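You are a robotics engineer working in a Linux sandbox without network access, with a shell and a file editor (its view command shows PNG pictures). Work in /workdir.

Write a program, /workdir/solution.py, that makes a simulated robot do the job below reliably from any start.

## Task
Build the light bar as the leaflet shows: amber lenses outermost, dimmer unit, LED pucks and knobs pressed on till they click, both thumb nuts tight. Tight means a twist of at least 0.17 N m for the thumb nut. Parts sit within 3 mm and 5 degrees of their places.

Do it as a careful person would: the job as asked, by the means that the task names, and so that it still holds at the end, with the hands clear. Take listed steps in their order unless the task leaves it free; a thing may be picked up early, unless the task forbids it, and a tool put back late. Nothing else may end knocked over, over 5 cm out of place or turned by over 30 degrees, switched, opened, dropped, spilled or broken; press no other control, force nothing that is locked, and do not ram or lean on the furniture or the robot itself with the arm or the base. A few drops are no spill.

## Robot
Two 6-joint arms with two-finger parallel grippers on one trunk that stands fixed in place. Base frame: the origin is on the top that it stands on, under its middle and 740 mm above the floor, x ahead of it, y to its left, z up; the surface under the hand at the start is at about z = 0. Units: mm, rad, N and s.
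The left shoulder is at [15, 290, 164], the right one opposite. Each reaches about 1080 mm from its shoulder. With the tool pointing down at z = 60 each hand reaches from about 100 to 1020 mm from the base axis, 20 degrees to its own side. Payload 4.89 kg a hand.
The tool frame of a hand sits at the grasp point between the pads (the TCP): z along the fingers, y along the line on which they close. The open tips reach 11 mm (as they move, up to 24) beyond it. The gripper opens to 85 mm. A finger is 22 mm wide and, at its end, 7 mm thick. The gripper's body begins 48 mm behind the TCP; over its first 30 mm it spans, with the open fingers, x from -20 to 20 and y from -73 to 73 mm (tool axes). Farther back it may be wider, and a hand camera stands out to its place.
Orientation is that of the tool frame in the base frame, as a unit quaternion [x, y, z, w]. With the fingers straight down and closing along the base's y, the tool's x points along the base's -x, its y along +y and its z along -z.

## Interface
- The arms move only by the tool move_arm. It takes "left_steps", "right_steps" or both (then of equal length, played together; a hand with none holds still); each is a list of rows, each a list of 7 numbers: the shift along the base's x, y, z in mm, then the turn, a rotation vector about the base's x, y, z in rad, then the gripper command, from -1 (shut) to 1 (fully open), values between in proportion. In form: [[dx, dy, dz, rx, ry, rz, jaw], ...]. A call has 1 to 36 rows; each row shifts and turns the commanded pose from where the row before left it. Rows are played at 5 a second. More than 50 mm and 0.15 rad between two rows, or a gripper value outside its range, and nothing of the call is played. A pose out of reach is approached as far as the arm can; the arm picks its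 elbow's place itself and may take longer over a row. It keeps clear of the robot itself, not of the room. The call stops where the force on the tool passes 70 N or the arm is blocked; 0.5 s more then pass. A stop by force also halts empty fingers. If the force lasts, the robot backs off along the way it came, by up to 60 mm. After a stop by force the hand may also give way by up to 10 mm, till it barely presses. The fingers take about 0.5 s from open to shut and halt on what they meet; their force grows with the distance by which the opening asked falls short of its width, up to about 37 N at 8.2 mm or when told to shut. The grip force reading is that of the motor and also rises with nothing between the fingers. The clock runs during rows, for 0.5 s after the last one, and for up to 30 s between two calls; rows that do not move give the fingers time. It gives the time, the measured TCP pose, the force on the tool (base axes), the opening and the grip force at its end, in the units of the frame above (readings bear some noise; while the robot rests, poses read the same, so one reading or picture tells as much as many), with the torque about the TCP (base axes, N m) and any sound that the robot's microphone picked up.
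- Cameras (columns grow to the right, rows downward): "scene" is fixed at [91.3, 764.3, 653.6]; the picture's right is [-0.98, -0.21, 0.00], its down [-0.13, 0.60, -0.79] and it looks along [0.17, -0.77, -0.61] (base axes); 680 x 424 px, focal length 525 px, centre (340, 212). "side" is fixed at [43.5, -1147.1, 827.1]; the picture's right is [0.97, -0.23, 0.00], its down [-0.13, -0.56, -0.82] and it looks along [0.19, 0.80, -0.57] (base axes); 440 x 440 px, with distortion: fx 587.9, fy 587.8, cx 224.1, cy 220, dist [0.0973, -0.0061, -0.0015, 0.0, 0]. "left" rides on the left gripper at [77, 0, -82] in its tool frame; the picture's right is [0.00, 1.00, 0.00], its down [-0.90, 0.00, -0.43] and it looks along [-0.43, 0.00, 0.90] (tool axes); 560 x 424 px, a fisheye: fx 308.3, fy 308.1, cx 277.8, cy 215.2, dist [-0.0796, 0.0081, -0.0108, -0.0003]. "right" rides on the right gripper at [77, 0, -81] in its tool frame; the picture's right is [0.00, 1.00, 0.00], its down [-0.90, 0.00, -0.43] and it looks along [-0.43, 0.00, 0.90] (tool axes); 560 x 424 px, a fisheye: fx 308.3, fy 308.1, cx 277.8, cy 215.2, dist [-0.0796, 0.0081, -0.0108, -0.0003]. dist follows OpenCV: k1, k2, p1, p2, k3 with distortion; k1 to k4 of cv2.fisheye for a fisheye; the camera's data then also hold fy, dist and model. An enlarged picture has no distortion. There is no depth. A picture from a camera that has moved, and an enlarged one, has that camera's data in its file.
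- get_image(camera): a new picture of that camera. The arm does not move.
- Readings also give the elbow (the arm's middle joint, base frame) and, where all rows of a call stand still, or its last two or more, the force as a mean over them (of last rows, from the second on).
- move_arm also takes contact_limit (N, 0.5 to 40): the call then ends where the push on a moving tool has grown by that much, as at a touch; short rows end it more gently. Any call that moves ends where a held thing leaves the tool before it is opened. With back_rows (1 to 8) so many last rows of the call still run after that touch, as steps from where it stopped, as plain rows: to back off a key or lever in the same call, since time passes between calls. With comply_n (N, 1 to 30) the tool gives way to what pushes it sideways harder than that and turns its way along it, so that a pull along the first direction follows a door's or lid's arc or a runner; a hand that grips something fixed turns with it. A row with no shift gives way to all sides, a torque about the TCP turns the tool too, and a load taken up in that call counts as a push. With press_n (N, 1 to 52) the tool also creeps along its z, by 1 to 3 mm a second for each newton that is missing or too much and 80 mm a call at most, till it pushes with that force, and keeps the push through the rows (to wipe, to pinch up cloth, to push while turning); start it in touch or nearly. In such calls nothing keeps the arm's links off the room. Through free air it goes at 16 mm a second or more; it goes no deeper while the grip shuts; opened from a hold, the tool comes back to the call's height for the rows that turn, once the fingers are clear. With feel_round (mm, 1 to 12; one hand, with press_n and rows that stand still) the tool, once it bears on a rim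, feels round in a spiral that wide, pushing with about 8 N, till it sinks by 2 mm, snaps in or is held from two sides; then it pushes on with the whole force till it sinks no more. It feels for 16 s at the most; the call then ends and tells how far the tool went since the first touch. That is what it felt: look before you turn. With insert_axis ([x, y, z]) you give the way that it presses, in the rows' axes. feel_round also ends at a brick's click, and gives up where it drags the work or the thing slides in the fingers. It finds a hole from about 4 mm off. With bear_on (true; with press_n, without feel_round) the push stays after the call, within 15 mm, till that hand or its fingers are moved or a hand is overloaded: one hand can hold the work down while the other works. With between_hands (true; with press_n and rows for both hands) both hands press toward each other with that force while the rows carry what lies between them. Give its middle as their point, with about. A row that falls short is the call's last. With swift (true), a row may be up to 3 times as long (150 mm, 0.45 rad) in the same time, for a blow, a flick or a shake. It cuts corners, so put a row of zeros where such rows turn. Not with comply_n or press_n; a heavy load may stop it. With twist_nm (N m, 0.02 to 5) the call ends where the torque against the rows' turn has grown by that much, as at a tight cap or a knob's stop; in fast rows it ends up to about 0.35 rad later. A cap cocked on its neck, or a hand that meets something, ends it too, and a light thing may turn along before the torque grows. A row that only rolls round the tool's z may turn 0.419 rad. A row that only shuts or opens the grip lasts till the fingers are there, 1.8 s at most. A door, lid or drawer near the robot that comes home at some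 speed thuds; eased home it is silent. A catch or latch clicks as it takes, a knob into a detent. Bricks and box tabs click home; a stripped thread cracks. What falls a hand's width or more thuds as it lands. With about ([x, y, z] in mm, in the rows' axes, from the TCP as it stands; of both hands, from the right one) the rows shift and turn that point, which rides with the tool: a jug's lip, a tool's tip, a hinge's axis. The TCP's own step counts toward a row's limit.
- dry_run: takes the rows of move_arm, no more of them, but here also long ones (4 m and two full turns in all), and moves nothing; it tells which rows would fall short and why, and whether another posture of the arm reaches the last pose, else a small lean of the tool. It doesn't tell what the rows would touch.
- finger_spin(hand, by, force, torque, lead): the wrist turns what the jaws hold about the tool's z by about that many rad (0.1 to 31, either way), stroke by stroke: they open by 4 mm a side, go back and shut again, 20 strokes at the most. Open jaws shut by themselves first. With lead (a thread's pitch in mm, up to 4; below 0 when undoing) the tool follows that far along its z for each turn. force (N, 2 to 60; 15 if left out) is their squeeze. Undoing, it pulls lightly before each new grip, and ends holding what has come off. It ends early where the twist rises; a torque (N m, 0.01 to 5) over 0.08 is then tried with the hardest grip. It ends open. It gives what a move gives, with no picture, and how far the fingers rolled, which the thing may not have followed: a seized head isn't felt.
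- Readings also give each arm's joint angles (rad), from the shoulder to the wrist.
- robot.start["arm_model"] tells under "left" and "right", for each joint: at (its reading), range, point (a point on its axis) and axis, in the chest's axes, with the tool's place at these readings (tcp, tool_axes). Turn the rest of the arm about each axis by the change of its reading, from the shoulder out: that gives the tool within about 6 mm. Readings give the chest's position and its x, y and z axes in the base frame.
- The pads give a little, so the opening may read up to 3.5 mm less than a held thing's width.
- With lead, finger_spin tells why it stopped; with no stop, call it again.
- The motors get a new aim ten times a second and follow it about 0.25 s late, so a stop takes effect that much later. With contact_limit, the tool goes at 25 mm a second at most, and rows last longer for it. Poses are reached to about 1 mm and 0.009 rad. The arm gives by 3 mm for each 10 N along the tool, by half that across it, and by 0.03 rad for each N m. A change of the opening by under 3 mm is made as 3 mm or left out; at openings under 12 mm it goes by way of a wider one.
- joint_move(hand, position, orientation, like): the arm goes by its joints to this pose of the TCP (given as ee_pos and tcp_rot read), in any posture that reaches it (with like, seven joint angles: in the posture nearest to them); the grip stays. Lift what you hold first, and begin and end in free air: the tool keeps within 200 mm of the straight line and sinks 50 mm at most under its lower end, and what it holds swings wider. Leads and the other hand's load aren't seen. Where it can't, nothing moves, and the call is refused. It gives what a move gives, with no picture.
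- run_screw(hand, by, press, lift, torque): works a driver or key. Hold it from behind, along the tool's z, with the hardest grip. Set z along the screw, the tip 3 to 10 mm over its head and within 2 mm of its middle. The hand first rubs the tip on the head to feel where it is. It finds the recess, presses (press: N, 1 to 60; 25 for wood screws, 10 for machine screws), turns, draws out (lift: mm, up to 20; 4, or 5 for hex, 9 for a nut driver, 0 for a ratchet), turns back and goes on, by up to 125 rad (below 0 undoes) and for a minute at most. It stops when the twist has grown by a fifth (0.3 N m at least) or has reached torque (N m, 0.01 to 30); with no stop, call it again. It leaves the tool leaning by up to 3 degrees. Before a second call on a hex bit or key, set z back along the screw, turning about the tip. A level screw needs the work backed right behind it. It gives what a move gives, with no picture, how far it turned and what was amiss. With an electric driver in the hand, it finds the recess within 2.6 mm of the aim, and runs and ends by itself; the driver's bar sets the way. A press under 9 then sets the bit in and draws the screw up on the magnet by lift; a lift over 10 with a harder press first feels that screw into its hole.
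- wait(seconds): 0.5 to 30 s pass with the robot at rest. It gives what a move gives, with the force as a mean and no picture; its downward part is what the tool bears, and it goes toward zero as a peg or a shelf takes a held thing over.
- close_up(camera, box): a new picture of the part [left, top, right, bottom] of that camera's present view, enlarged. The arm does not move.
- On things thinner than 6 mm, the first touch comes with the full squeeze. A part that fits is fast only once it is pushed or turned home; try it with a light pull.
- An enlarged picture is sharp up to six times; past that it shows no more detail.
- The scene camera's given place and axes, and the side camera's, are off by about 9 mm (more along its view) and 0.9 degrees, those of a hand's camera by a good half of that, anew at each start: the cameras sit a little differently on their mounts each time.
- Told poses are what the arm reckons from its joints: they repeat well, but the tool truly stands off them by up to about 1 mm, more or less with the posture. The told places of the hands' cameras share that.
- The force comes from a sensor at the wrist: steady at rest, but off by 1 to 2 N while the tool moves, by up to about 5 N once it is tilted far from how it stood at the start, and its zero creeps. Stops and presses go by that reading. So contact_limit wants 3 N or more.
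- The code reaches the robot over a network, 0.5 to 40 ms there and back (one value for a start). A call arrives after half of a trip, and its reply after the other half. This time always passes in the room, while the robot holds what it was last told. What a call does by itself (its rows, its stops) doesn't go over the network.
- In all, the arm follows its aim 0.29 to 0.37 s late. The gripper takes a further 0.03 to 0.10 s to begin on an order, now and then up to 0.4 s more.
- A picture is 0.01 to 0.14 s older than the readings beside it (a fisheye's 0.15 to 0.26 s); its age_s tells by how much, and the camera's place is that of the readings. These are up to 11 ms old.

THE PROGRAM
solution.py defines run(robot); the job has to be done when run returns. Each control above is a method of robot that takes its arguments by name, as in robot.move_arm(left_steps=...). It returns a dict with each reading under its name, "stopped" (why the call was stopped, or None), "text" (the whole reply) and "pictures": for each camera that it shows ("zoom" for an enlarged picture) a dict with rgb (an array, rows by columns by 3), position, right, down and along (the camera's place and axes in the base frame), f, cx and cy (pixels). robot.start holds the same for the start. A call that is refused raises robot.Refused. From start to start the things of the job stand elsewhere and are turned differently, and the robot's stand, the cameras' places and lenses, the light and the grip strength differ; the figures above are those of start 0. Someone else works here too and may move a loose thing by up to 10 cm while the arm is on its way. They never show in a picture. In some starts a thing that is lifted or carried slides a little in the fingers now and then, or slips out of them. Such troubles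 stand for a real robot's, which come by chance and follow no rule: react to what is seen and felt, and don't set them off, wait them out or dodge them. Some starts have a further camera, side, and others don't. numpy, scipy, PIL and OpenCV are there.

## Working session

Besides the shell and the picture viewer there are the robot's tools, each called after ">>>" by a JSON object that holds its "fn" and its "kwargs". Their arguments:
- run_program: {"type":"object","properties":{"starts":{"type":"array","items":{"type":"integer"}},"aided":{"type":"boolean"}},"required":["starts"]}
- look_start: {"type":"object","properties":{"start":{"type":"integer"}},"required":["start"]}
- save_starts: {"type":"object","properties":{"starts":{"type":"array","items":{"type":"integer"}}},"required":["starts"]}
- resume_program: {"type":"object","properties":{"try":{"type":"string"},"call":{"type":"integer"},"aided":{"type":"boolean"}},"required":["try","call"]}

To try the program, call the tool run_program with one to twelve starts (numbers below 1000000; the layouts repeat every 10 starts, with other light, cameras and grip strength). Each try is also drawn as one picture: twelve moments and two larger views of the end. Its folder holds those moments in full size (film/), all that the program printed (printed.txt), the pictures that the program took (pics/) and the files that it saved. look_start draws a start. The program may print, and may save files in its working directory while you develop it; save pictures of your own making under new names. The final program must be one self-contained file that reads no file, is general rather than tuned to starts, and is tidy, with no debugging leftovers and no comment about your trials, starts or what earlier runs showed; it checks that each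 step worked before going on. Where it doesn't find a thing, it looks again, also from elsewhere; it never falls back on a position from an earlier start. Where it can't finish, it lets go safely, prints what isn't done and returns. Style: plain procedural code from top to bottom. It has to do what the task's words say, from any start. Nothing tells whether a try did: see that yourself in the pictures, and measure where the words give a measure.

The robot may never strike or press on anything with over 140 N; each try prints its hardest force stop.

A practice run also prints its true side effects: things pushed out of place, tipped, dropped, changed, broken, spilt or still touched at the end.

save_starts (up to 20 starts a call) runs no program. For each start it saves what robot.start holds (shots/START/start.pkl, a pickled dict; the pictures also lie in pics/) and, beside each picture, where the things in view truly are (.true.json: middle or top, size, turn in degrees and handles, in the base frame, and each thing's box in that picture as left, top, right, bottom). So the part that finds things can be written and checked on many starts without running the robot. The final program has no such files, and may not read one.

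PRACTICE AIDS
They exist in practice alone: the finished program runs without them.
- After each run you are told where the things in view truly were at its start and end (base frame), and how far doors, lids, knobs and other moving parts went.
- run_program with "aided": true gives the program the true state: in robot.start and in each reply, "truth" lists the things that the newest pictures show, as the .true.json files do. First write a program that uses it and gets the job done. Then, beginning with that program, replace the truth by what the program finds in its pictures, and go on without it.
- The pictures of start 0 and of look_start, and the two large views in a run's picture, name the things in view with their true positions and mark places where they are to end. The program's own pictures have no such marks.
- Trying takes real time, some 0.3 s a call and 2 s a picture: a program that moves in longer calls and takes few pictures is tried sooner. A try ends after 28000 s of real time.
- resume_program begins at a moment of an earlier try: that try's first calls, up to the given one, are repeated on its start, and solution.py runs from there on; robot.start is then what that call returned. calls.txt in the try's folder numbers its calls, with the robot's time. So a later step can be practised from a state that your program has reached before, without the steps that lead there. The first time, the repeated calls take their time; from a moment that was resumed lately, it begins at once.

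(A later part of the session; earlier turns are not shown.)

```bash
cd /workdir && cat build.sh && wc -l p*.py && cat p1_shapes.py
```

```text
#!/bin/bash
# usage: build.sh [final|verbose|quiet] [extra file]
cd /workdir
cat p1_shapes.py p2_vision.py p3_motion.py p4_task.py > main.py
if [ "$1" = final ]; then cp main.py solution.py; else
{ cat main.py; [ -n "$2" ] && cat $2; echo; echo "_VERBOSE = $([ "$1" = verbose ] && echo True || echo False)"; echo "_TRACE = '$(cat trace.txt | tr '\n' ' ')'"; cat dev.py; } > solution.py; fi
python3 -m py_compile solution.py && wc -l main.py
  313 p1_shapes.py
  280 p2_vision.py
  434 p3_motion.py
  536 p4_task.py
   13 plot.py
 1576 total
"""Builds the light bar.

Things are found and measured by fitting their edges in the hand cameras'
pictures. Each step is checked by touch, sound and sight before the next one.
Lengths are in mm, angles in rad, poses are 4 x 4 matrices.
"""
from itertools import product
from types import SimpleNamespace as Record

import cv2
import numpy as np
from numpy.linalg import inv, norm
from scipy.optimize import least_squares
from scipy.spatial.transform import Rotation

HANDS = ("left", "right")
DEGREE = np.pi / 180
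CARRY_HEIGHT = 95.0
OPEN = 85.0
TRAY_FLOOR = 4.4
TRAY_RIM = 13.0
NUT_TORQUE = 0.25
UP = np.array([0.0, 0.0, 1.0])
YAWS = np.arange(0, 360, 15) * DEGREE


# ---------------------------------------------------------------- frames

def frame(place=(0, 0, 0), turn=(0, 0, 0)):
    pose = np.eye(4)
    pose[:3, :3] = cv2.Rodrigues(np.array(turn, float))[0]
    pose[:3, 3] = place
    return pose


def apply(pose, points):
    return np.asarray(points) @ pose[:3, :3].T + pose[:3, 3]


def raised(pose, by):
    return frame((0, 0, by)) @ pose


def turn_of(pose):
    return Rotation.from_matrix(pose[:3, :3]).as_rotvec()


def yaw_of(pose):
    return np.arctan2(-pose[0, 1], pose[1, 1])


def tilt_of(pose):
    return np.arccos(np.clip(pose[2, 2], -1, 1))


def wrapped(angle, period=2 * np.pi):
    return (angle + period / 2) % period - period / 2


def change_between(start, end):
    """The shift and the turn, in base axes, that lead from one pose to another."""
    return np.r_[end[:3, 3] - start[:3, 3], turn_of(end @ inv(start))]


def upright(place, yaw=0.0):
    return frame(place, (0, 0, yaw))


def heading(yaw):
    return np.array([np.cos(yaw), np.sin(yaw), 0.0])


def pointing_down(place, yaw, lean=0.0):
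    """A tool pose that leans about the line on which the fingers close."""
    return upright(place, yaw) @ frame(turn=(0, np.pi + lean, 0))


# ---------------------------------------------------------------- shapes
# An edge row holds a point, the outward direction, the direction in which the edge runs,
# whether it gets lighter or darker outward (0 for either), and the side from which it
# shows: the least and the most cosine between outward and the way to the camera.

ANY, NEAR, FAR, GRAZING = (-1, 1), (0, 1), (-1, 0), (-0.065, 0.065)
LIGHTER, DARKER = 1, -1
# A tint is the least and the most red and blue, as shares of green.
RED = ((1.8, 0.0), (99.0, 2.5))
AMBER = ((1.12, 0.0), (2.5, 0.8))
BRASS = ((0.9, 0.0), (1.7, 0.72))
GREY = ((0.72, 0.66), (1.25, 1.45))
BLUE = ((0.0, 1.4), (0.7, 99.0))


def circle(radius, z, x=0.0, side=ANY, shade=0):
    count = int(16 + 2 * radius)
    angles = (np.arange(count) + 0.5) * 2 * np.pi / count
    return [(x + radius * c, radius * s, z, c, s, 0, -s, c, 0, shade, *side)
            for c, s in zip(np.cos(angles), np.sin(angles))]


def rectangle(a, b, z, side=ANY, shade=0):
    rows = []
    for sign in (1, -1):
        rows += [(x, sign * b, z, 0, sign, 0, 1, 0, 0, shade, *side)
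                 for x in np.linspace(2 - a, a - 2, int(12 + a / 3))]
        rows += [(sign * a, y, z, sign, 0, 0, 0, 1, 0, shade, *side)
                 for y in np.linspace(2 - b, b - 2, int(12 + b / 3))]
    return rows


def line(x, y, bottom, top, angle, side=ANY):
    return [(x, y, z, *heading(angle), 0, 0, 1, 0, *side) for z in np.arange(bottom + 2, top - 1, 3)]


def wall(radius, bottom, top, x=0.0):
    """Lines all round a cylinder, of which a view shows the two that form its outline."""
    return [row for angle in np.arange(0, 360, 7.5) * DEGREE
            for row in line(x + radius * np.cos(angle), radius * np.sin(angle), bottom, top, angle, GRAZING)]


def block(a, b, bottom, top, x=0.0, y=0.0):
    """A solid box of half sizes a and b; with b <= 0, a cylinder of radius a and bore -b."""
    return frame((x, y, (bottom + top) / 2)), (a, b, (top - bottom) / 2)


def shape(edges, solids, face, tips=0.0, tint=GREY, is_round=True, hollow=None):
    """face: height of the top face; tips: how far down the fingertips go to take it."""
    edges = np.array(edges, float)
    return Record(edges=edges, solids=solids, face=face, tips=tips, tint=tint, is_round=is_round,
                  body=hollow or solids, radius=norm(edges[:, :2], axis=1).max())


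PLATE = 24.0
STUD_TOP = 79.0
SHAFT_TOP = 80.0
RINGS = (104.0, 56.0, -56.0, -104.0)
STUDS = (141.0, -141.0)
SHAFTS = (15.0, -15.0)


def heat_sink():
    rows = rectangle(155.6, 29.75, PLATE, ANY, DARKER)
    rows += rectangle(28.5, 21.5, PLATE, NEAR, LIGHTER) + rectangle(28.5, 21.5, PLATE + 5, FAR, LIGHTER)
    rows += rectangle(25.5, 18.5, PLATE, FAR, DARKER) + rectangle(25.5, 18.5, PLATE + 4, NEAR, DARKER)
    for x in RINGS:
        rows += circle(15.9, PLATE, x, NEAR, LIGHTER) + circle(15.9, PLATE + 3, x, FAR, LIGHTER)
    studs = [block(3, 0, PLATE, STUD_TOP, x) for x in STUDS]
    return shape(rows, [block(156, 30, 0, PLATE)] + studs, PLATE, 8, is_round=False)


def dimmer_unit():
    rows = rectangle(25, 18, 38) + rectangle(25, 18, 0.4)
    for x, y in ((25, 18), (25, -18), (-25, 18), (-25, -18)):
        rows += line(x, y, 0, 38, np.arctan2(y, x))
    for x in SHAFTS:
        rows += circle(2.1, 56, x) + wall(3, 38, 55, x)
    shafts = [block(3, 0, 38, 56, x) for x in SHAFTS]
    return shape(rows, [block(25, 18, 0, 38)] + shafts, 38, 14, is_round=False)


def reflector_cup():
    rows = circle(20, 34.5) + circle(17, 33.5, side=NEAR) + circle(20, 0) + circle(17, 1, side=NEAR)
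    rows += wall(20, 0, 34.5) + circle(8, 13.4) + circle(16.2, 28, side=FAR)
    return shape(rows, [block(20, 0, 0, 34.5)], 34.5, 10,
                 hollow=[block(20, -17, 0, 34.5), block(20, -8, 12, 13.4)])


def lens(tint):
    rows = circle(19, 13.4) + circle(19, 6) + wall(19, 6, 13.4) + circle(16.5, 1) + circle(15.5, 0)
    return shape(rows, [block(19, 0, 6, 13.4), block(16.5, 0, 0, 6), block(11, 0, 13.4, 17.5)], 13.4, 7, tint)


def spacer_sleeve():
    rows = wall(7, 0, 43)
    for z in (0, 43):
        rows += circle(7, z) + circle(3.53, z, shade=LIGHTER)
    return shape(rows, [block(7, 0, 0, 43)], 43, 24)


def cover():
    rows = rectangle(154, 28, 46)
    for places, radius in ((RINGS, 15.6), (SHAFTS, 4.6), (STUDS, 3.6)):
        for x in places:
            rows += circle(radius, 46, x)
    return shape(rows, [block(154, 28, 0, 46)], 46, 18, is_round=False)


def thumb_nut():
    rows = circle(12, 13) + circle(12.1, 4.3) + wall(12, 4.3, 13) + circle(7, 0)
    rows += circle(3.35, 13, shade=LIGHTER) + circle(4.1, 0) + circle(3.2, 0.9, shade=LIGHTER)
    return shape(rows, [block(12, 0, 4.3, 13), block(7, 0, 0, 4.3)], 13, 3, BRASS)


def knob():
    rows = circle(9, 14.1) + circle(8, 15.2) + circle(9, 0.15) + wall(9.25, 0, 14)
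    rows += circle(4.2, 0) + circle(3.15, 0.8, shade=LIGHTER)
    return shape(rows, [block(9, 0, 0, 15)], 14.5, 3, RED)


SHAPES = {
    "heat sink": heat_sink(),
    "peg": shape(circle(2.1, 0) + circle(3.05, -1), [block(3, 0, -9, 0)], 0),
    "dimmer unit": dimmer_unit(),
    "LED puck": shape(circle(13, 10.5) + circle(13, 0.8) + wall(13, 0, 10.5) + circle(6, 12.6),
                      [block(13, 0, 0, 10.5), block(7, 0, 10.5, 12.6)], 10.5, 3),
    "reflector cup": reflector_cup(),
    "amber lens": lens(AMBER),
    "opal lens": lens(GREY),
    "spacer sleeve": spacer_sleeve(),
    "cover": cover(),
    "thumb nut": thumb_nut(),
    "knob": knob(),
}
POST = [block(55, 0, 0, 100), block(95, 36, 0, 135)]


def thing(kind, pose, is_sure=False):
    """is_sure: its pose has been measured so well that it may be taken unseen."""
    return Record(kind=kind, pose=pose, is_sure=is_sure)


def shifted(things, shift):
    return [thing(one.kind, shift @ one.pose) for one in things]


def without(things, one):
    return [other for other in things if other is not one]


def solids_of(things):
    return [(one.pose @ pose, size) for one in things for pose, size in SHAPES[one.kind].solids]


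def centre_of(one):
    """The frame in the middle of a thing's main solid."""
    return solids_of([one])[0][0]


def middle_of(one):
    return centre_of(one)[:3, 3]


def extent(one, direction):
    """How far a thing reaches in a direction, from the origin."""
    reaches = []
    for pose, (a, b, half_height) in solids_of([one]):
        x, y, z = np.abs(direction @ pose[:3, :3])
        sideways = a * x + b * y if b else a * np.hypot(x, y)
        reaches.append(direction @ pose[:3, 3] + sideways + half_height * z)
    return max(reaches)


def width_of(one, direction):
    return extent(one, direction) + extent(one, -direction)


def base_of(one):
    """The point under a thing's middle, level with its lowest point."""
    return np.array([*middle_of(one)[:2], -extent(one, -UP)])


def footprint(one):
    """Points along a thing's edges, brought down to the height of a tray's rim."""
    return apply(one.pose, SHAPES[one.kind].edges[:, :3]) * (1, 1, 0) + 8 * UP


def stands(one):
    return tilt_of(one.pose) < 8 * DEGREE


def tip_reach(width):
    """How far the fingertips reach beyond the TCP at an opening."""
    return 24 - 13 * ((width - 14) / 71) ** 2


def gripper_solids(tool, width):
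    """The wrist, the gripper's body, the camera and, as the last six, the fingers."""
    tip = tip_reach(width)
    parts = [block(45, 45, -290, -160), block(38, 38, -160, -78), block(20, 73, -80, -48),
             block(17, 22, -120, -84, x=81), block(14, 30, -122, -82, x=-42)]
    for sign in (1, -1):
        parts += [block(11, 3.5, tip - 38, tip, y=sign * (width / 2 + 3.5)),
                  block(11, 6.5, tip - 38, tip - 7, y=sign * (width / 2 + 6.5)),
                  block(18, 15, -50, tip - 38, y=sign * (width / 2 + 15))]
    return [(tool @ pose, size) for pose, size in parts]


def fingertip_height(tool, width):
    return apply(tool, [(x, 0, tip_reach(width)) for x in (-11, 11)])[:, 2].min()


def points_on(solids):
    """Points spread through box solids, their corners among them."""
    points = []
    for pose, size in solids:
        axes = [np.linspace(-half, half, min(2 + int(half / 3.5), 10)) for half in size]
        points.append(apply(pose, np.stack(np.meshgrid(*axes), -1).reshape(-1, 3)))
    return np.vstack(points)


def gap(points, solids):
    """The distance from each point to the nearest solid, below zero inside one."""
    nearest = np.full(len(points), 1000.0)
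    for pose, (a, b, half_height) in solids:
        x, y, z = np.abs(pose[:3, :3].T @ (points - pose[:3, 3]).T)
        if b > 0:
            sideways = np.maximum(x - a, y - b)
        else:
            radius = np.sqrt(x * x + y * y)
            sideways = np.maximum(radius - a, -b - radius) if b else radius - a
        nearest = np.minimum(nearest, np.maximum(sideways, z - half_height))
    return nearest
```

```bash
cd /workdir && cat p2_vision.py
```

```text
# ---------------------------------------------------------------- measuring in a picture
# A spread tells how far a pose may be off: along, then about, three axes.

STANDING = np.array([10, 10, 0.7, 0.004, 0.004, 0.1])
UNSURE = np.array([10, 10, 10, 0.02, 0.02, 0.1])
ASKEW = np.array([3, 3, 3, 0.1, 0.1, 0.1])
ANYHOW = np.array([4, 4, 4, 0.2, 0.2, 0.2])
LOOSE_FIT = np.array([1, 1, 0.01, 0.001, 0.001, 0.001])
GRIPPED = np.array([3, 1, 3, 0.005, 0.1, 0.005])


def project(view, points):
    local = (points - view.camera[:3, 3]) @ view.camera[:3, :3]
    return local[:, :2] / np.maximum(local[:, 2:], 1) * view.f + view.centre


def in_picture(view, points):
    pixels = project(view, points)
    return ((pixels > 5) & (pixels < np.array(view.image.shape[1::-1]) - 6)).all(axis=1)


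def pixels_per_mm(view, point):
    return view.f / norm(point - view.camera[:3, 3])


def sample(image, pixels):
    pixels = pixels.astype(np.float32)
    return cv2.remap(image, pixels[..., 0], pixels[..., 1], cv2.INTER_CUBIC,
                     borderMode=cv2.BORDER_REPLICATE)


def unhidden(camera, points, solids, margin=0.8):
    rays = camera[:3, 3] - points
    lengths = norm(rays, axis=1, keepdims=True)
    steps = np.minimum(np.arange(2.5, lengths.max(initial=5), 3)[:, None, None], lengths - 30) / lengths
    gaps = gap((points + steps * rays).reshape(-1, 3), solids)
    return gaps.reshape(len(steps), len(points)).min(axis=0) > margin


def shown_edges(view, one):
    """The edges that a thing turns toward the camera: point, outward, tangent, shade."""
    model = SHAPES[one.kind]
    edges = model.edges
    eye = apply(inv(one.pose), view.camera[:3, 3])
    if abs(eye[2] - model.face / 2) < 0.25 * norm(eye):
        edges = edges[edges[:, 9] == 0]
    rays = eye[:2] - edges[:, :2]
    facing = (rays * edges[:, 3:5]).sum(axis=1) / (norm(rays, axis=1) + 1e-6)
    edges = edges[(facing >= edges[:, 10]) & (facing <= edges[:, 11])]
    turn = one.pose[:3, :3].T
    edges = np.c_[apply(one.pose, edges[:, :3]), edges[:, 3:6] @ turn, edges[:, 6:9] @ turn, edges[:, 9]]
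    return edges[unhidden(view.camera, edges[:, :3], [(one.pose @ pose, size) for pose, size in model.body], -0.1)]


def visible_edges(view, group, others):
    """The edges of a group of things that nothing hides in the view."""
    rows = []
    for one in group:
        edges = shown_edges(view, one)
        edges = edges[in_picture(view, edges[:, :3])]
        rows.append(edges[unhidden(view.camera, edges[:, :3], view.gripper + solids_of(without(group + others, one)))])
    return np.vstack(rows)


def match_edges(view, edges, shift, reach):
    """Looks across each edge, by up to reach pixels, for the step in colour that makes it."""
    pixels, outer, ahead = (project(view, apply(shift, edges[:, :3] + 0.01 * offset))
                            for offset in (0, edges[:, 3:6], edges[:, 6:9]))
    along = (ahead - pixels) / norm(ahead - pixels, axis=1, keepdims=True)
    across = along[:, ::-1] * (1, -1)
    across *= np.where((across * (outer - pixels)).sum(axis=1, keepdims=True) < 0, -1, 1)
    offsets = np.arange(-reach - 1, reach + 1.01, 0.5)
    line = pixels[:, None] + across[:, None] * offsets[:, None]
    profile = np.mean([sample(view.image, line + k * along[:, None]) for k in (-2, -1, 0, 1, 2)], axis=0)
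    step = profile[:, 2:] - profile[:, :-2]
    strength = np.where(edges[:, 9:] * step.sum(axis=2) >= 0, norm(step, axis=2), 0)
    before, here, after = strength[:, :-2], strength[:, 1:-1], strength[:, 2:]
    offsets = offsets[2:-2]
    peaks = (here > before) & (here >= after) & (here > view.noise)
    score = peaks * np.sqrt(here) * np.exp(-(offsets / reach) ** 2)
    rows = np.flatnonzero(peaks.any(axis=1))
    best = score[rows].argmax(axis=1)
    a, b, c = before[rows, best], here[rows, best], after[rows, best]
    offset = offsets[best] + 0.25 * (a - c) / (a - 2 * b + c)
    return Record(points=edges[rows, :3], across=across[rows],
                  pixels=pixels[rows] + across[rows] * offset[:, None])


def misfit(view, match, shift):
    pixels = project(view, apply(shift, match.points))
    return ((pixels - match.pixels) * match.across).sum(axis=1)


def nudge(axes, amounts):
    """The shift of the whole space that moves a frame by amounts along and about its own axes."""
    return axes @ frame(amounts[:3], amounts[3:]) @ inv(axes)


def robust_step(errors, slopes, amounts):
    """The change of amounts that best cancels the errors and keeps the amounts small; stray errors count for little."""
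    step = np.zeros(6)
    for _ in range(15):
        weighted = slopes / (1 + (errors + step @ slopes) ** 2)
        step = -np.linalg.solve(weighted @ slopes.T + np.eye(6), weighted @ errors + amounts)
    return step


def fit(view, group, others, axes, spread, slack):
    """Shifts a group of things as one, from up to slack mm off, onto its edges in the view.

    The support is the share of its edges that are found there, the score their
    number less the number of those that are not.
    """
    edges = visible_edges(view, group, others)
    if len(edges) < 16:
        return Record(shift=np.eye(4), pose=group[0].pose, support=0.0, score=0)
    if SHAPES[group[0].kind].is_round:
        spread = spread * (1, 1, 1, 1, 1, 0)
    scale = pixels_per_mm(view, edges[:, :3].mean(axis=0))
    finest = max(2.0, 0.4 * scale)
    amounts = np.zeros(6)
    for reach in np.geomspace(max(slack * scale, finest), finest, 5):
        match = match_edges(view, edges, nudge(axes, amounts * spread), reach)
        errors, *varied = (misfit(view, match, nudge(axes, (amounts + step) * spread)) * 5 / reach
                           for step in np.eye(7)[:, 1:] / 1000)
        amounts += robust_step(errors, 1000 * (varied - errors), amounts)
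    shift = nudge(axes, amounts * spread)
    found = (np.abs(misfit(view, match, shift)) < 0.45 * finest).sum()
    return Record(shift=shift, pose=shift @ group[0].pose, support=found / len(edges), score=2 * found - len(edges))


def edge_field(view, plane, cell, span):
    """The view laid flat on a plane, as the doubled direction of its edges in each cell."""
    ticks = np.arange(-span, span + 1) * cell
    points = apply(plane, np.stack(np.meshgrid(ticks, ticks, [0]), -1).reshape(-1, 3))
    smooth = cv2.GaussianBlur(view.image, (0, 0), 0.3 * cell * pixels_per_mm(view, plane[:3, 3]))
    flat = sample(smooth, project(view, points).reshape(len(ticks), len(ticks), 2))
    gx, gy = (cv2.Sobel(cv2.GaussianBlur(flat, (0, 0), 0.8), -1, 1 - k, k) / 8 for k in (0, 1))
    field = np.dstack([(gx * gx - gy * gy).sum(axis=2), (2 * gx * gy).sum(axis=2)])
    field /= (gx * gx + gy * gy).sum(axis=2, keepdims=True) + view.noise ** 2
    return field * in_picture(view, points).reshape(len(ticks), len(ticks), 1)


def candidates(view, one, reach, swing, count):
    """Likely level shifts of a thing, within reach and swing, by the run of its edges; and their grain."""
    model = SHAPES[one.kind]
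    plane = frame((*middle_of(one)[:2], apply(one.pose, [(0, 0, 0), model.face * UP])[:, 2].max()))
    edges = shown_edges(view, one)
    edges = edges[np.abs(edges[:, 2] - plane[2, 3]) < max(4.5, 500 / reach)]
    eye = view.camera[:3, 3] - plane[:3, 3]
    rays = np.array([edges[:, :3], edges[:, :3] + 0.01 * edges[:, 6:9]]) - view.camera[:3, 3]
    points, ahead = eye - rays * eye[2] / rays[..., 2:]
    directions = np.arctan2((ahead - points)[:, 1], (ahead - points)[:, 0]) + np.pi / 2
    radius = norm(points, axis=1).max(initial=1)
    cell = max(np.clip(reach / 60, 0.4, 1.1), radius / 80, 0.9 / pixels_per_mm(view, plane[:3, 3]))
    span, rim = int(reach / cell), int(radius / cell) + 2
    field = edge_field(view, plane, cell, span + rim)
    turns = int(0 if model.is_round and abs(one.pose[2, 2]) > 0.99 else swing * radius / (2.5 * cell))
    best = np.zeros((2 * span + 1, 2 * span + 1), np.float32)
    best_yaw = np.zeros_like(best)
    for yaw in np.arange(-turns, turns + 1) * swing / max(turns, 1):
        template = np.zeros((2 * rim + 1, 2 * rim + 1, 2), np.float32)
        columns, rows = np.rint(apply(upright((0, 0, 0), yaw), points)[:, :2] / cell + rim).astype(int).T
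        doubled = 2 * (directions + yaw)
        np.add.at(template, (rows, columns), np.c_[np.cos(doubled), np.sin(doubled)] / max(len(edges), 1))
        score = cv2.matchTemplate(field, template, cv2.TM_CCORR)
        best_yaw[score > best] = yaw
        best = np.maximum(best, score)
    shifts = []
    while len(shifts) < count and best.max() > 0.15:
        row, column = np.unravel_index(best.argmax(), best.shape)
        place = ((column - span) * cell, (row - span) * cell, 0)
        shifts.append(plane @ upright(place, best_yaw[row, column]) @ inv(plane))
        cv2.circle(best, (int(column), int(row)), int(6 / cell), 0, -1)
    return shifts, cell


def tinted(colours, tint):
    shares = (colours[..., ::2] + 1) / (colours[..., 1:2] + 1)
    return ((shares > tint[0]) & (shares < tint[1])).all(axis=-1)


def has_tint(view, one):
    points, middle = shown_edges(view, one)[:, :3], middle_of(one)
    points = np.vstack([middle + share * (points - middle) for share in (0.6, 0.85)])
    points = points[in_picture(view, points) & unhidden(view.camera, points, view.gripper)]
    return len(points) > 0 and tinted(sample(view.image, project(view, points)[None]), SHAPES[one.kind].tint).mean() > 0.3


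def best_first(results):
    return sorted(results, key=lambda result: -result.score)


def locate(view, group, others, reach, swing, spread=STANDING, count=2, axes=None):
    """Where the view shows a group of things, sought by the first of them; the best fit first."""
    lead = group[0]
    axes = centre_of(lead) if axes is None else axes
    twins = [middle_of(one) for one in others if one.kind == lead.kind]
    shifts, cell = candidates(view, lead, reach, swing, count + len(twins))
    shifts = [shift for shift in shifts if all(norm(apply(shift, middle_of(lead)) - twin) > 10 for twin in twins)]
    found = []
    for shift in shifts[:count]:
        moved = shifted(group, shift)
        if SHAPES[lead.kind].radius > 100 or has_tint(view, moved[0]):
            found.append(fit(view, moved, others, shift @ axes, spread, 3 * cell + 0.4 * spread[2]))
    return best_first([result for result in found if result.support > 0.6])


def attitudes(kind):
    """Ways in which a part may have come to rest."""
    tips = [(0, 0, 0), (0, 90, 0), (90, 0, 0), (0, 18, 0), (18, 0, 0)]
    if SHAPES[kind].is_round:
        tips = [(0, tilt, 0) for tilt in range(0, 181, 30)]
    return [upright((0, 0, 0), yaw * DEGREE) @ frame(turn=np.array(tip) * DEGREE) for tip in tips
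            for yaw in range(0, 1 if tip[1] in (0, 180) and SHAPES[kind].is_round else 360, 30)]


def identify(view, kind, place, others, reach):
    """Fits a part that rests in any way within reach of a place; the best fit first."""
    found = []
    for attitude in attitudes(kind):
        guess = thing(kind, attitude)
        level = np.r_[ANYHOW[:3], 0.01 + ANYHOW[3:] * np.abs(attitude[2, :3])]
        for spread in (level, ANYHOW):
            found += locate(view, shifted([guess], frame(place - base_of(guess))), others, reach, 0.27, spread, 1 + (reach > 30))
    return best_first(found)


def would_hide(view, one, known):
    """Whether a thing would cover much of a known one that the view shows whole."""
    for other in known:
        rest = without(known, other)
        if norm(middle_of(other) - middle_of(one)) < 40:
            shown, left = (len(visible_edges(view, [other], rest + cover)) for cover in ([], [one]))
            if left < 0.6 * shown and fit(view, [other], rest, centre_of(other), ASKEW, 2.5).support > 0.8:
                return True
    return False


def patches(views, tint, known):
    """Flat solids round the areas of the table that have a tint and that no known solid explains."""
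    cell = 2.0
    xs, ys = np.arange(-40, 640, cell), np.arange(-720, 720, cell)
    points = np.stack(np.meshgrid(xs, ys, [TRAY_RIM]), -1).reshape(-1, 3)
    marked = np.zeros((len(ys), len(xs)), np.uint8)
    for view in views:
        mask = tinted(view.image, tint).astype(np.uint8)
        for pose, (a, b, half_height) in known + view.gripper[-6:]:
            corners = project(view, points_on([(pose, (a + 3, (b or a) + 3, half_height + 1))]))
            cv2.fillConvexPoly(mask, cv2.convexHull(corners.astype(np.int32)), 0)
        pixels = project(view, points).astype(np.float32).reshape(*marked.shape, 2)
        marked |= cv2.remap(mask, pixels, None, cv2.INTER_NEAREST)
    marked = cv2.morphologyEx(marked, cv2.MORPH_OPEN, np.ones((3, 3), np.uint8))
    found = []
    for outline in cv2.findContours(marked, cv2.RETR_EXTERNAL, cv2.CHAIN_APPROX_SIMPLE)[0]:
        middle, sides, angle = cv2.minAreaRect(outline)
        yaw = wrapped(angle * DEGREE, np.pi / 2)
        a, b = np.array(sides if abs(np.sin(angle * DEGREE - yaw)) < 0.5 else sides[::-1]) * cell / 2
        place = (*(np.array(middle) * cell + (xs[0], ys[0])), TRAY_RIM / 2)
        found.append((upright(place, yaw), (a, b, TRAY_RIM / 2)))
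    return found


def walls_of(trays):
    walls = []
    for pose, (a, b, height) in trays:
        for sign in (1, -1):
            walls += [(pose @ frame((sign * (a - 4), 0, 0)), (4, b, height)),
                      (pose @ frame((0, sign * (b - 4), 0)), (a, 4, height))]
    return walls


def backdrop_of(grey_patches):
    """Solids for the leaflet, which leans back from the front of its patch, and for the wall behind it."""
    for pose, (a, b, height) in grey_patches:
        if pose[0, 3] > 430 and b > 100:
            foot = pose @ frame((-a, 0, -height), (0, 35 * DEGREE, 0))
            return [(foot @ frame((100, 0, 160)), (100, min(b, 225), 160)), block(100, 900, 0, 330, foot[0, 3] + 290)]
    return []
```

```bash
cd /workdir && cat p3_motion.py
```

```text
# ---------------------------------------------------------------- moving

def note(job, reply):
    job.reply = reply
    job.is_home |= "snap" in reply["text"] or "click" in reply["text"]


def tool_pose(job, hand):
    return frame(job.reply[f"{hand}_ee_pos"], Rotation.from_quat(job.reply[f"{hand}_tcp_rot"]).as_rotvec())


def opening(job, hand):
    return job.reply[f"{hand}_gripper_width"]


def is_at(job, hand, goal, tolerance):
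    return norm(change_between(tool_pose(job, hand), goal) * (1, 1, 1, 80, 80, 80)) < tolerance


def rows_through(job, hand, poses, step, turn_step):
    start = job.aim[hand] if is_at(job, hand, job.aim[hand], 2) else tool_pose(job, hand)
    rows = []
    for pose in poses:
        change = change_between(start, pose)
        count = int(max(norm(change[:3]) / step, norm(change[3:]) / turn_step)) + 1
        rows += [(change / count).tolist() + [job.jaw[hand]]] * count
        start = pose
    return rows


def play(job, hand, rows, **options):
    """Plays rows; True if nothing stopped them."""
    for first in range(0, len(rows), 36):
        note(job, job.robot.move_arm(**{f"{hand}_steps": rows[first:first + 36]}, **options))
        if job.reply["stopped"]:
            return False
    return True


def move(job, hand, poses, step=30.0, **options):
    """Moves through poses. The joints go in small steps, so the aim is averaged with the reading."""
    done = play(job, hand, rows_through(job, hand, poses, step, 0.12), **options)
    error = 0.3 * change_between(poses[-1], tool_pose(job, hand))
    job.aim[hand] = frame(turn=error[3:]) @ poses[-1]
    job.aim[hand][:3, 3] = poses[-1][:3, 3] + error[:3]
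    return done


def stand_still(job, hand, count, **options):
    return play(job, hand, [[0.0] * 6 + [job.jaw[hand]]] * count, **options)


def set_jaw(job, hand, width):
    """Sets the opening for the moves to come."""
    job.jaw[hand] = float(np.clip(2 * width / OPEN - 1, -1, 1))


def open_to(job, hand, width):
    set_jaw(job, hand, width)
    stand_still(job, hand, 3)
    return opening(job, hand)


def bearing(job, hand, pose):
    """The direction from the arm's foot to a pose."""
    x, y = pose[:2, 3] - job.foot[hand]
    return np.arctan2(y, x)


def arc_to(job, hand, goal):
    """Poses on the way round the arm's foot, with the wrist turning inside its range."""
    ends = (tool_pose(job, hand), goal)
    polar = np.array([(norm(end[:2, 3] - job.foot[hand]), bearing(job, hand, end), end[2, 3],
                       wrapped(yaw_of(end) - bearing(job, hand, end))) for end in ends])
    swing = polar[1, 1] + polar[1, 3] - polar[0, 1] - polar[0, 3]
    lean = turn_of(upright((0, 0, 0), -swing) @ goal @ inv(ends[0]))
    poses = []
    for share in np.linspace(0, 1, 7)[1:-1]:
        radius, angle, z, _ = polar[0] + share * (polar[1] - polar[0])
        pose = upright((0, 0, 0), share * swing) @ frame(turn=share * lean) @ ends[0]
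        pose[:3, 3] = np.array([*job.foot[hand], z]) + radius * heading(angle)
        while gap(points_on(gripper_solids(pose, OPEN)), job.backdrop).min() < 10:
            pose = raised(pose, 20)
        poses.append(pose)
    return poses + [goal]


def travel(job, hand, goal):
    return move(job, hand, arc_to(job, hand, goal)) and is_at(job, hand, goal, 5)


def can_reach(job, hand, above, goal):
    """Whether the arm gets to a goal by way of a pose above it, with more to spare while empty."""
    inward = heading(bearing(job, hand, goal)) * (-2 if job.held else -8)
    poses = arc_to(job, hand, above) + [goal, frame(inward) @ goal, frame(inward) @ above]
    reply = job.robot.dry_run(**{f"{hand}_steps": rows_through(job, hand, poses, 1000, 3)})
    return "would fall short" not in reply["text"]


def held_things(job):
    if not job.held:
        return []
    return [thing(job.held.kind, tool_pose(job, job.held.hand) @ job.held.grip)]


def still_holds(job):
    """Whether the part is still between the fingers; if not, notes where it was lost."""
    if job.held and opening(job, job.held.hand) < 0.5 * job.held.width:
        job.lost_at.insert(0, middle_of(held_things(job)[0])[:2])
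        job.held = None
    return job.held is not None


def force_at_rest(job, hand):
    note(job, job.robot.wait(seconds=0.5))
    return job.reply[f"{hand}_contact_force"][2]


def is_fast(job):
    """Tries the held part with a light pull; True, with the hand back where it was, if it doesn't come away."""
    hand = job.held.hand
    start = tool_pose(job, hand)
    move(job, hand, [raised(start, 8)], 2)
    if force_at_rest(job, hand) > job.tare - 3.5:
        return False
    move(job, hand, [start], 2)
    return True


def rise(job, hand):
    """Lifts the fingertips, and what they hold, above everything on the table."""
    for _ in range(3):
        tool = tool_pose(job, hand)
        lowest = tool[2, 3] - 28
        if still_holds(job) and job.held.hand == hand:
            lowest = base_of(held_things(job)[0])[2]
        if lowest < CARRY_HEIGHT - 3:
            move(job, hand, [raised(tool, by) for by in (2, 6, 14, max(CARRY_HEIGHT - lowest, 14))], 20)


def side_of(hand):
    return 1 if hand == "left" else -1


def park(job, hand):
    goal = pointing_down((340, 400 * side_of(hand), 340), 0, 10 * DEGREE)
    if not is_at(job, hand, goal, 10):
        rise(job, hand)
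        travel(job, hand, goal)


def make_room(job, hand):
    """Readies a hand for travel, with the other one out of its way."""
    rise(job, hand)
    park(job, HANDS[hand == "left"])


def nearest_first(point):
    return sorted(HANDS, key=lambda hand: -side_of(hand) * point[1])


def obstacles(job):
    return POST + job.backdrop + walls_of(job.trays) + solids_of(job.bar + job.loose)


def forearm_height(job, hand, tool):
    """The height of the forearm's end, which dips as the tool points away from the arm's foot."""
    wrist = tool @ frame((0, 0, -242))
    skew = np.arcsin(min(133 / norm(wrist[:2, 3] - job.foot[hand]), 1))
    outward = heading(bearing(job, hand, wrist) + side_of(hand) * skew)
    return wrist[2, 3] - 100 * np.sin(np.arctan2(outward @ tool[:3, 2], -tool[2, 2]))


def roomiest(job, hand, options, point):
    """Of options, each a tool pose, an opening and a cost, the best reachable one for work at a point."""
    solids = [solid for solid in obstacles(job) if 1.5 < gap(point[None], [solid])[0] < 300]
    ranked = []
    for option in options:
        twist = abs(wrapped(yaw_of(option.tool) - bearing(job, hand, option.tool) + 0.25 * side_of(hand)))
        if twist < 2.6 and forearm_height(job, hand, option.tool) > 128:
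            room = gap(points_on(gripper_solids(option.tool, option.width)), solids).min()
            if room > 1.5:
                ranked.append(Record(**vars(option), hand=hand, rank=option.cost + twist + 0.5 * max(0, 8 - room)))
    for option in sorted(ranked, key=lambda option: option.rank)[:12]:
        if can_reach(job, hand, raised(option.tool, CARRY_HEIGHT - point[2]), option.tool):
            return option
    return None


# ---------------------------------------------------------------- looking

def camera_pose(picture):
    axes = np.c_[picture["right"], picture["down"], picture["along"]]
    return frame(picture["position"], Rotation.from_matrix(axes).as_rotvec())


def take_view(job, hand, point, radius):
    """An enlarged picture of what lies within radius of a point."""
    job.tare = force_at_rest(job, hand)
    optics = job.robot.start["pictures"][hand]
    tool = tool_pose(job, hand)
    x, y, z = apply(inv(tool @ job.camera_in_tool[hand] @ job.mount[hand]), point)
    off_axis = np.arctan2(np.hypot(x, y), z)
    bent = off_axis * (1 + optics["dist"][0] * off_axis ** 2)
    middle = np.array([x, y]) / max(np.hypot(x, y), 1e-6) * bent * optics["f"]
    half = np.clip(optics["f"] * np.arctan(radius / norm((x, y, z))), 47, 170)
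    size = np.array(optics["rgb"].shape[1::-1])
    middle = np.clip(middle + (optics["cx"], optics["cy"]), half, size - half)
    box = [int(value) for value in (*(middle - half), *(middle + half))]
    picture = job.robot.close_up(camera=hand, box=box)["pictures"]["zoom"]
    image = cv2.GaussianBlur(picture["rgb"].astype(np.float32), (0, 0), 0.8)
    return Record(image=image, camera=camera_pose(picture) @ job.mount[hand], f=picture["f"],
                  centre=np.array([picture["cx"], picture["cy"]]) - 0.5,
                  noise=1 + 2 * np.median(norm(np.diff(image, axis=1), axis=2)),
                  hand=hand, gripper=gripper_solids(tool, opening(job, hand)))


def view_from(job, hand, point, yaw, lean, distance, radius):
    """Aims the hand's camera at a point and takes a view."""
    camera = pointing_down((0, 0, 0), yaw, lean) @ job.camera_in_tool[hand]
    travel(job, hand, pointing_down(point - distance * camera[:3, 2] - camera[:3, 3], yaw, lean))
    return take_view(job, hand, point, radius)


def overview(job, hand, x, y):
    """A wide view of the table round a spot."""
    make_room(job, hand)
    if not job.held:
        set_jaw(job, hand, OPEN)
    travel(job, hand, pointing_down((x + 70, y, 350), 0, 10 * DEGREE))
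    return take_view(job, hand, (x, y, 0), 240)


def look_down_on(job, point, radius, unlike=None):
    """A view of a point from above, and from another side than an earlier view; None if no hand gets there."""
    for hand in nearest_first(point):
        options = []
        for yaw in YAWS[::2]:
            for back in (20, 60, 100):
                tool = pointing_down(point + back * heading(yaw) + 1.7 * radius * UP, yaw)
                apart = norm((tool @ job.camera_in_tool[hand] - unlike.camera)[:2, 3]) if unlike else 0
                options.append(Record(tool=tool, width=OPEN, cost=back / 50 - min(apart, 90) / 20))
        make_room(job, hand)
        set_jaw(job, hand, OPEN)
        best = roomiest(job, hand, options, point)
        if best and travel(job, hand, best.tool):
            return take_view(job, hand, point, radius)
    return None


def find_bar(job, hands):
    """Seeks the bar, as far as it is built, in wide views; True if it is found."""
    lead = next((one for one in job.bar if one.kind == "cover"), job.bar[0])
    for x, y in ((290, 60), (290, 230), (290, -230), (400, 0)):
        for hand in hands:
            view = overview(job, hand, x, y * side_of(hand))
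            guess = upright((x, y * side_of(hand), 0), yaw_of(lead.pose)) @ inv(job.bar[0].pose)
            group = shifted([lead] + without(job.bar, lead), guess)
            for result in locate(view, group, held_things(job), 260, np.pi / 2, UNSURE):
                pose = upright((*result.pose[:2, 3], lead.pose[2, 3]), yaw_of(result.pose))
                job.bar = shifted(job.bar, pose @ inv(lead.pose))
                return True
    return False


def calibrate(job, hand):
    """Finds how the camera sits on its mount, from views of the heat sink from several sides."""
    make_room(job, hand)
    sink = job.bar[0]
    sightings = []
    for twist, lean in ((0, 35), (70, 0), (0, 0), (-70, 0), (-70, 30)):
        yaw = bearing(job, hand, sink.pose) - twist * DEGREE * side_of(hand)
        view = view_from(job, hand, apply(sink.pose, (0, 0, PLATE)), yaw, lean * DEGREE, 250, 120)
        for result in locate(view, [sink], [], 30, 0.06, UNSURE)[:1]:
            sightings.append((view.camera, inv(view.camera) @ result.pose))

    def poses(x):
        return sink.pose @ upright(x[:3], x[3] / 100), frame(x[4:7], x[7:] / 100)

    def errors(x):
        pose, mount = poses(x)
        return np.ravel([change_between(pose, camera @ mount @ seen) / np.repeat((0.4, 0.003), 3)
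                         for camera, seen in sightings])

    if len(sightings) < 4:
        return False
    spread = (10, 10, 0.5, 10, 6, 6, 6, 0.6, 0.6, 0.6)
    x = least_squares(lambda x: np.r_[errors(x), x / spread], np.zeros(10), loss="soft_l1").x
    if np.median(np.abs(errors(x))) > 2:
        return False
    pose, mount = poses(x)
    job.bar = shifted(job.bar, raised(pose, -pose[2, 3]) @ inv(sink.pose))
    job.mount[hand] = job.mount[hand] @ mount
    return True


def floor_at(job, place):
    in_tray = gap(np.array([[*place[:2], TRAY_FLOOR]]), job.trays)[0] < 0
    return TRAY_FLOOR if in_tray else 0.0


def loose_part(job, kind, pose, support):
    """A part at a measured pose, set on the floor if it is about there. A sleeve is the same either way up."""
    if kind == "spacer sleeve" and pose[2, 2] < -0.5:
        pose = pose @ frame(SHAPES[kind].face * UP, (np.pi, 0, 0))
    base = base_of(thing(kind, pose))
    height = base[2] - floor_at(job, base)
    return thing(kind, raised(pose, -height if height < 3.5 else 0), support > 0.75)


def is_missing(job, kind):
    return sum(part.kind == kind for part in job.loose) < sum(step.kind == kind for step in job.steps)


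def sightings(job, kind, place):
    """Parts of a kind, on the floor or on other things near a place, that two views agree on."""
    known = job.bar + job.loose
    bulky = [one for one in known if SHAPES[one.kind].radius > 10]
    levels = {25 * round((one.pose[2, 3] + SHAPES[one.kind].face) / 25) for one in bulky
              if gap(np.array([[*place, middle_of(one)[2]]]), solids_of([one]))[0] < 30}
    points = [np.array([*place, level]) for level in levels - {0} | {floor_at(job, place)}]
    first = look_down_on(job, np.mean(points, axis=0), SHAPES[kind].radius + 55)
    second = first and look_down_on(job, np.mean(points, axis=0), SHAPES[kind].radius + 55, first)
    found = []
    for view, other in ((first, second), (second, first)) if second else ():
        for result in sum((identify(view, kind, point, known, 45) for point in points), []):
            seen = thing(kind, result.pose)
            check = fit(other, [seen], known, centre_of(seen), ASKEW, 2.5)
            letdowns = sum(norm(middle_of(one) - middle_of(seen)) < 12 for one in job.not_there)
            fits_in = kind == "cover" or gap(middle_of(seen)[None], solids_of(bulky))[0] > 1
            if check.support > 0.6 and fits_in and not would_hide(view, seen, known):
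                found.append(Record(pose=check.pose, score=(result.score + check.score) / (1 + letdowns),
                                    support=min(result.support, check.support), letdowns=letdowns))
    return best_first(found)


def seek(job, kind, views):
    """Looks closely where a fallen part may lie: under its fall, at patches of its tint, along the bar."""
    model = SHAPES[kind]
    spots = patches(views, model.tint, POST + job.backdrop + solids_of(job.bar + job.loose))
    spots = [pose[:2, 3] for pose, (a, b, _) in sorted(spots, key=lambda patch: -min(patch[1][:2]))
             if min(a, b) > 3 and max(a, b) < model.radius + 60]
    along_bar = [apply(job.bar[0].pose, (x, 0, 0))[:2] for x in (28, -28, 84, -84, 140, -140)]
    found = []
    for place in spots[:1] + job.lost_at[:1] + spots[1:8] + along_bar:
        found = best_first(found + sightings(job, kind, place))
        if found and found[0].support > 0.8 and not found[0].letdowns:
            break
    if found:
        job.loose.insert(0, loose_part(job, kind, found[0].pose, found[0].support))
    return bool(found)


def survey(job):
    """Lists the trays and the loose parts anew, from wide views of the bench that differ each time."""
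    dx, dy, _ = 50 * min(job.surveys, 1) * heading(2.4 * job.surveys)
    job.surveys += 1
    spots = [(hand, 300 + dx, (y + dy) * side_of(hand)) for hand in HANDS for y in (400, 130)]
    views = [overview(job, *spot) for spot in spots]
    job.trays = [(pose, size) for pose, size in patches(views, BLUE, []) if min(size[:2]) > 100]
    kinds = list(dict.fromkeys(step.kind for step in job.steps))
    found = []
    for view, (_, x, y) in zip(views, spots):
        for kind in kinds:
            guess = thing(kind, upright((x, y, 0 if kind == "cover" else TRAY_FLOOR), np.pi / 2))
            results = locate(view, [guess], job.bar, 240, np.pi / 2, count=10 if SHAPES[kind].is_round else 2)
            found += [(result.score, kind, result.pose) for result in results]
    job.loose = []
    for _, kind, pose in sorted(found, key=lambda entry: -entry[0]):
        place = np.array([*pose[:2, 3], floor_at(job, pose[:3, 3])])
        taken = job.backdrop + solids_of(job.bar + job.loose + [one for one in job.not_there if one.kind == kind])
        if is_missing(job, kind) and gap(place[None] + 5 * UP, taken)[0] > 5:
            job.loose.append(thing(kind, upright(place, yaw_of(pose))))
    job.backdrop = job.backdrop or backdrop_of(patches(views, GREY, solids_of(job.bar + job.loose)))
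    for kind in kinds:
        while is_missing(job, kind):
            if not seek(job, kind, views):
                break


def look_at_bar(job, hand, point):
    """Measures anew where the bar stands; gives the view, or None if the bar isn't there."""
    view = take_view(job, hand, point, 85)
    bar = shifted(job.bar, frame((0, 0, -job.bar[0].pose[2, 3])))
    others = job.loose + held_things(job)
    for slack in (2.5, 6):
        result = fit(view, bar, others, upright(point), STANDING, slack)
        place = apply(result.shift, point)
        if result.support > 0.52 and abs(place[2] - point[2]) < 3:
            job.bar = shifted(bar, upright(place, yaw_of(result.shift)) @ frame(-point))
            return view
    return None


def look_at_part(job, hand, part):
    """Measures anew where and which way up a part lies; gives it so, or None if it isn't there."""
    model = SHAPES[part.kind]
    view = take_view(job, hand, middle_of(part), min(max(model.radius, model.face / 2) + 22, 110))
    others = job.bar + job.loose
    found = locate(view, [part], others, 8, 0.1) if stands(part) else []
    found = found or locate(view, [part], others, 8, 0.1, ANYHOW)
    rivals = identify(view, part.kind, base_of(part), others, 12)
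    if found:
        rivals = [rival for rival in rivals
                  if rival.score > found[0].score + 4 and rival.pose[:3, 2] @ part.pose[:3, 2] < 0.98]
    for best in (rivals + found)[:1]:
        if best.support > 0.65:
            return loose_part(job, part.kind, best.pose, best.support)
    return None


def look_at_held(job):
    """Measures anew how the part sits in the fingers; False if it isn't seen there."""
    held = job.held
    model = SHAPES[held.kind]
    if held.kind == "cover":
        middle, radius = apply(tool_pose(job, held.hand), (60, 0, -5)), 80
    else:
        middle = apply(held_things(job)[0].pose, (0, 0, model.face / 2))
        radius = np.hypot(model.radius, model.face / 2) + 8
    view = take_view(job, held.hand, middle, radius)
    tool, part = tool_pose(job, held.hand), held_things(job)[0]
    pads = tool @ frame((tip_reach(held.width) - 7) * UP)
    best = fit(view, [part], job.bar, pads, GRIPPED, 1.5)
    if best.support < 0.8:
        for drop, tilt in product((0, 4, 8, 12), (0, -12, 12, -24, 24)):
            slid = shifted([part], raised(nudge(pads, np.array([0, 0, 0, 0, tilt * DEGREE, 0])), -drop))
            for result in locate(view, slid, job.bar, 10, 0, GRIPPED, 1, pads):
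                if result.score > best.score + 8:
                    best = result
    if best.support > 0.6:
        held.grip = inv(tool) @ best.pose
    return best.support > 0.6
```

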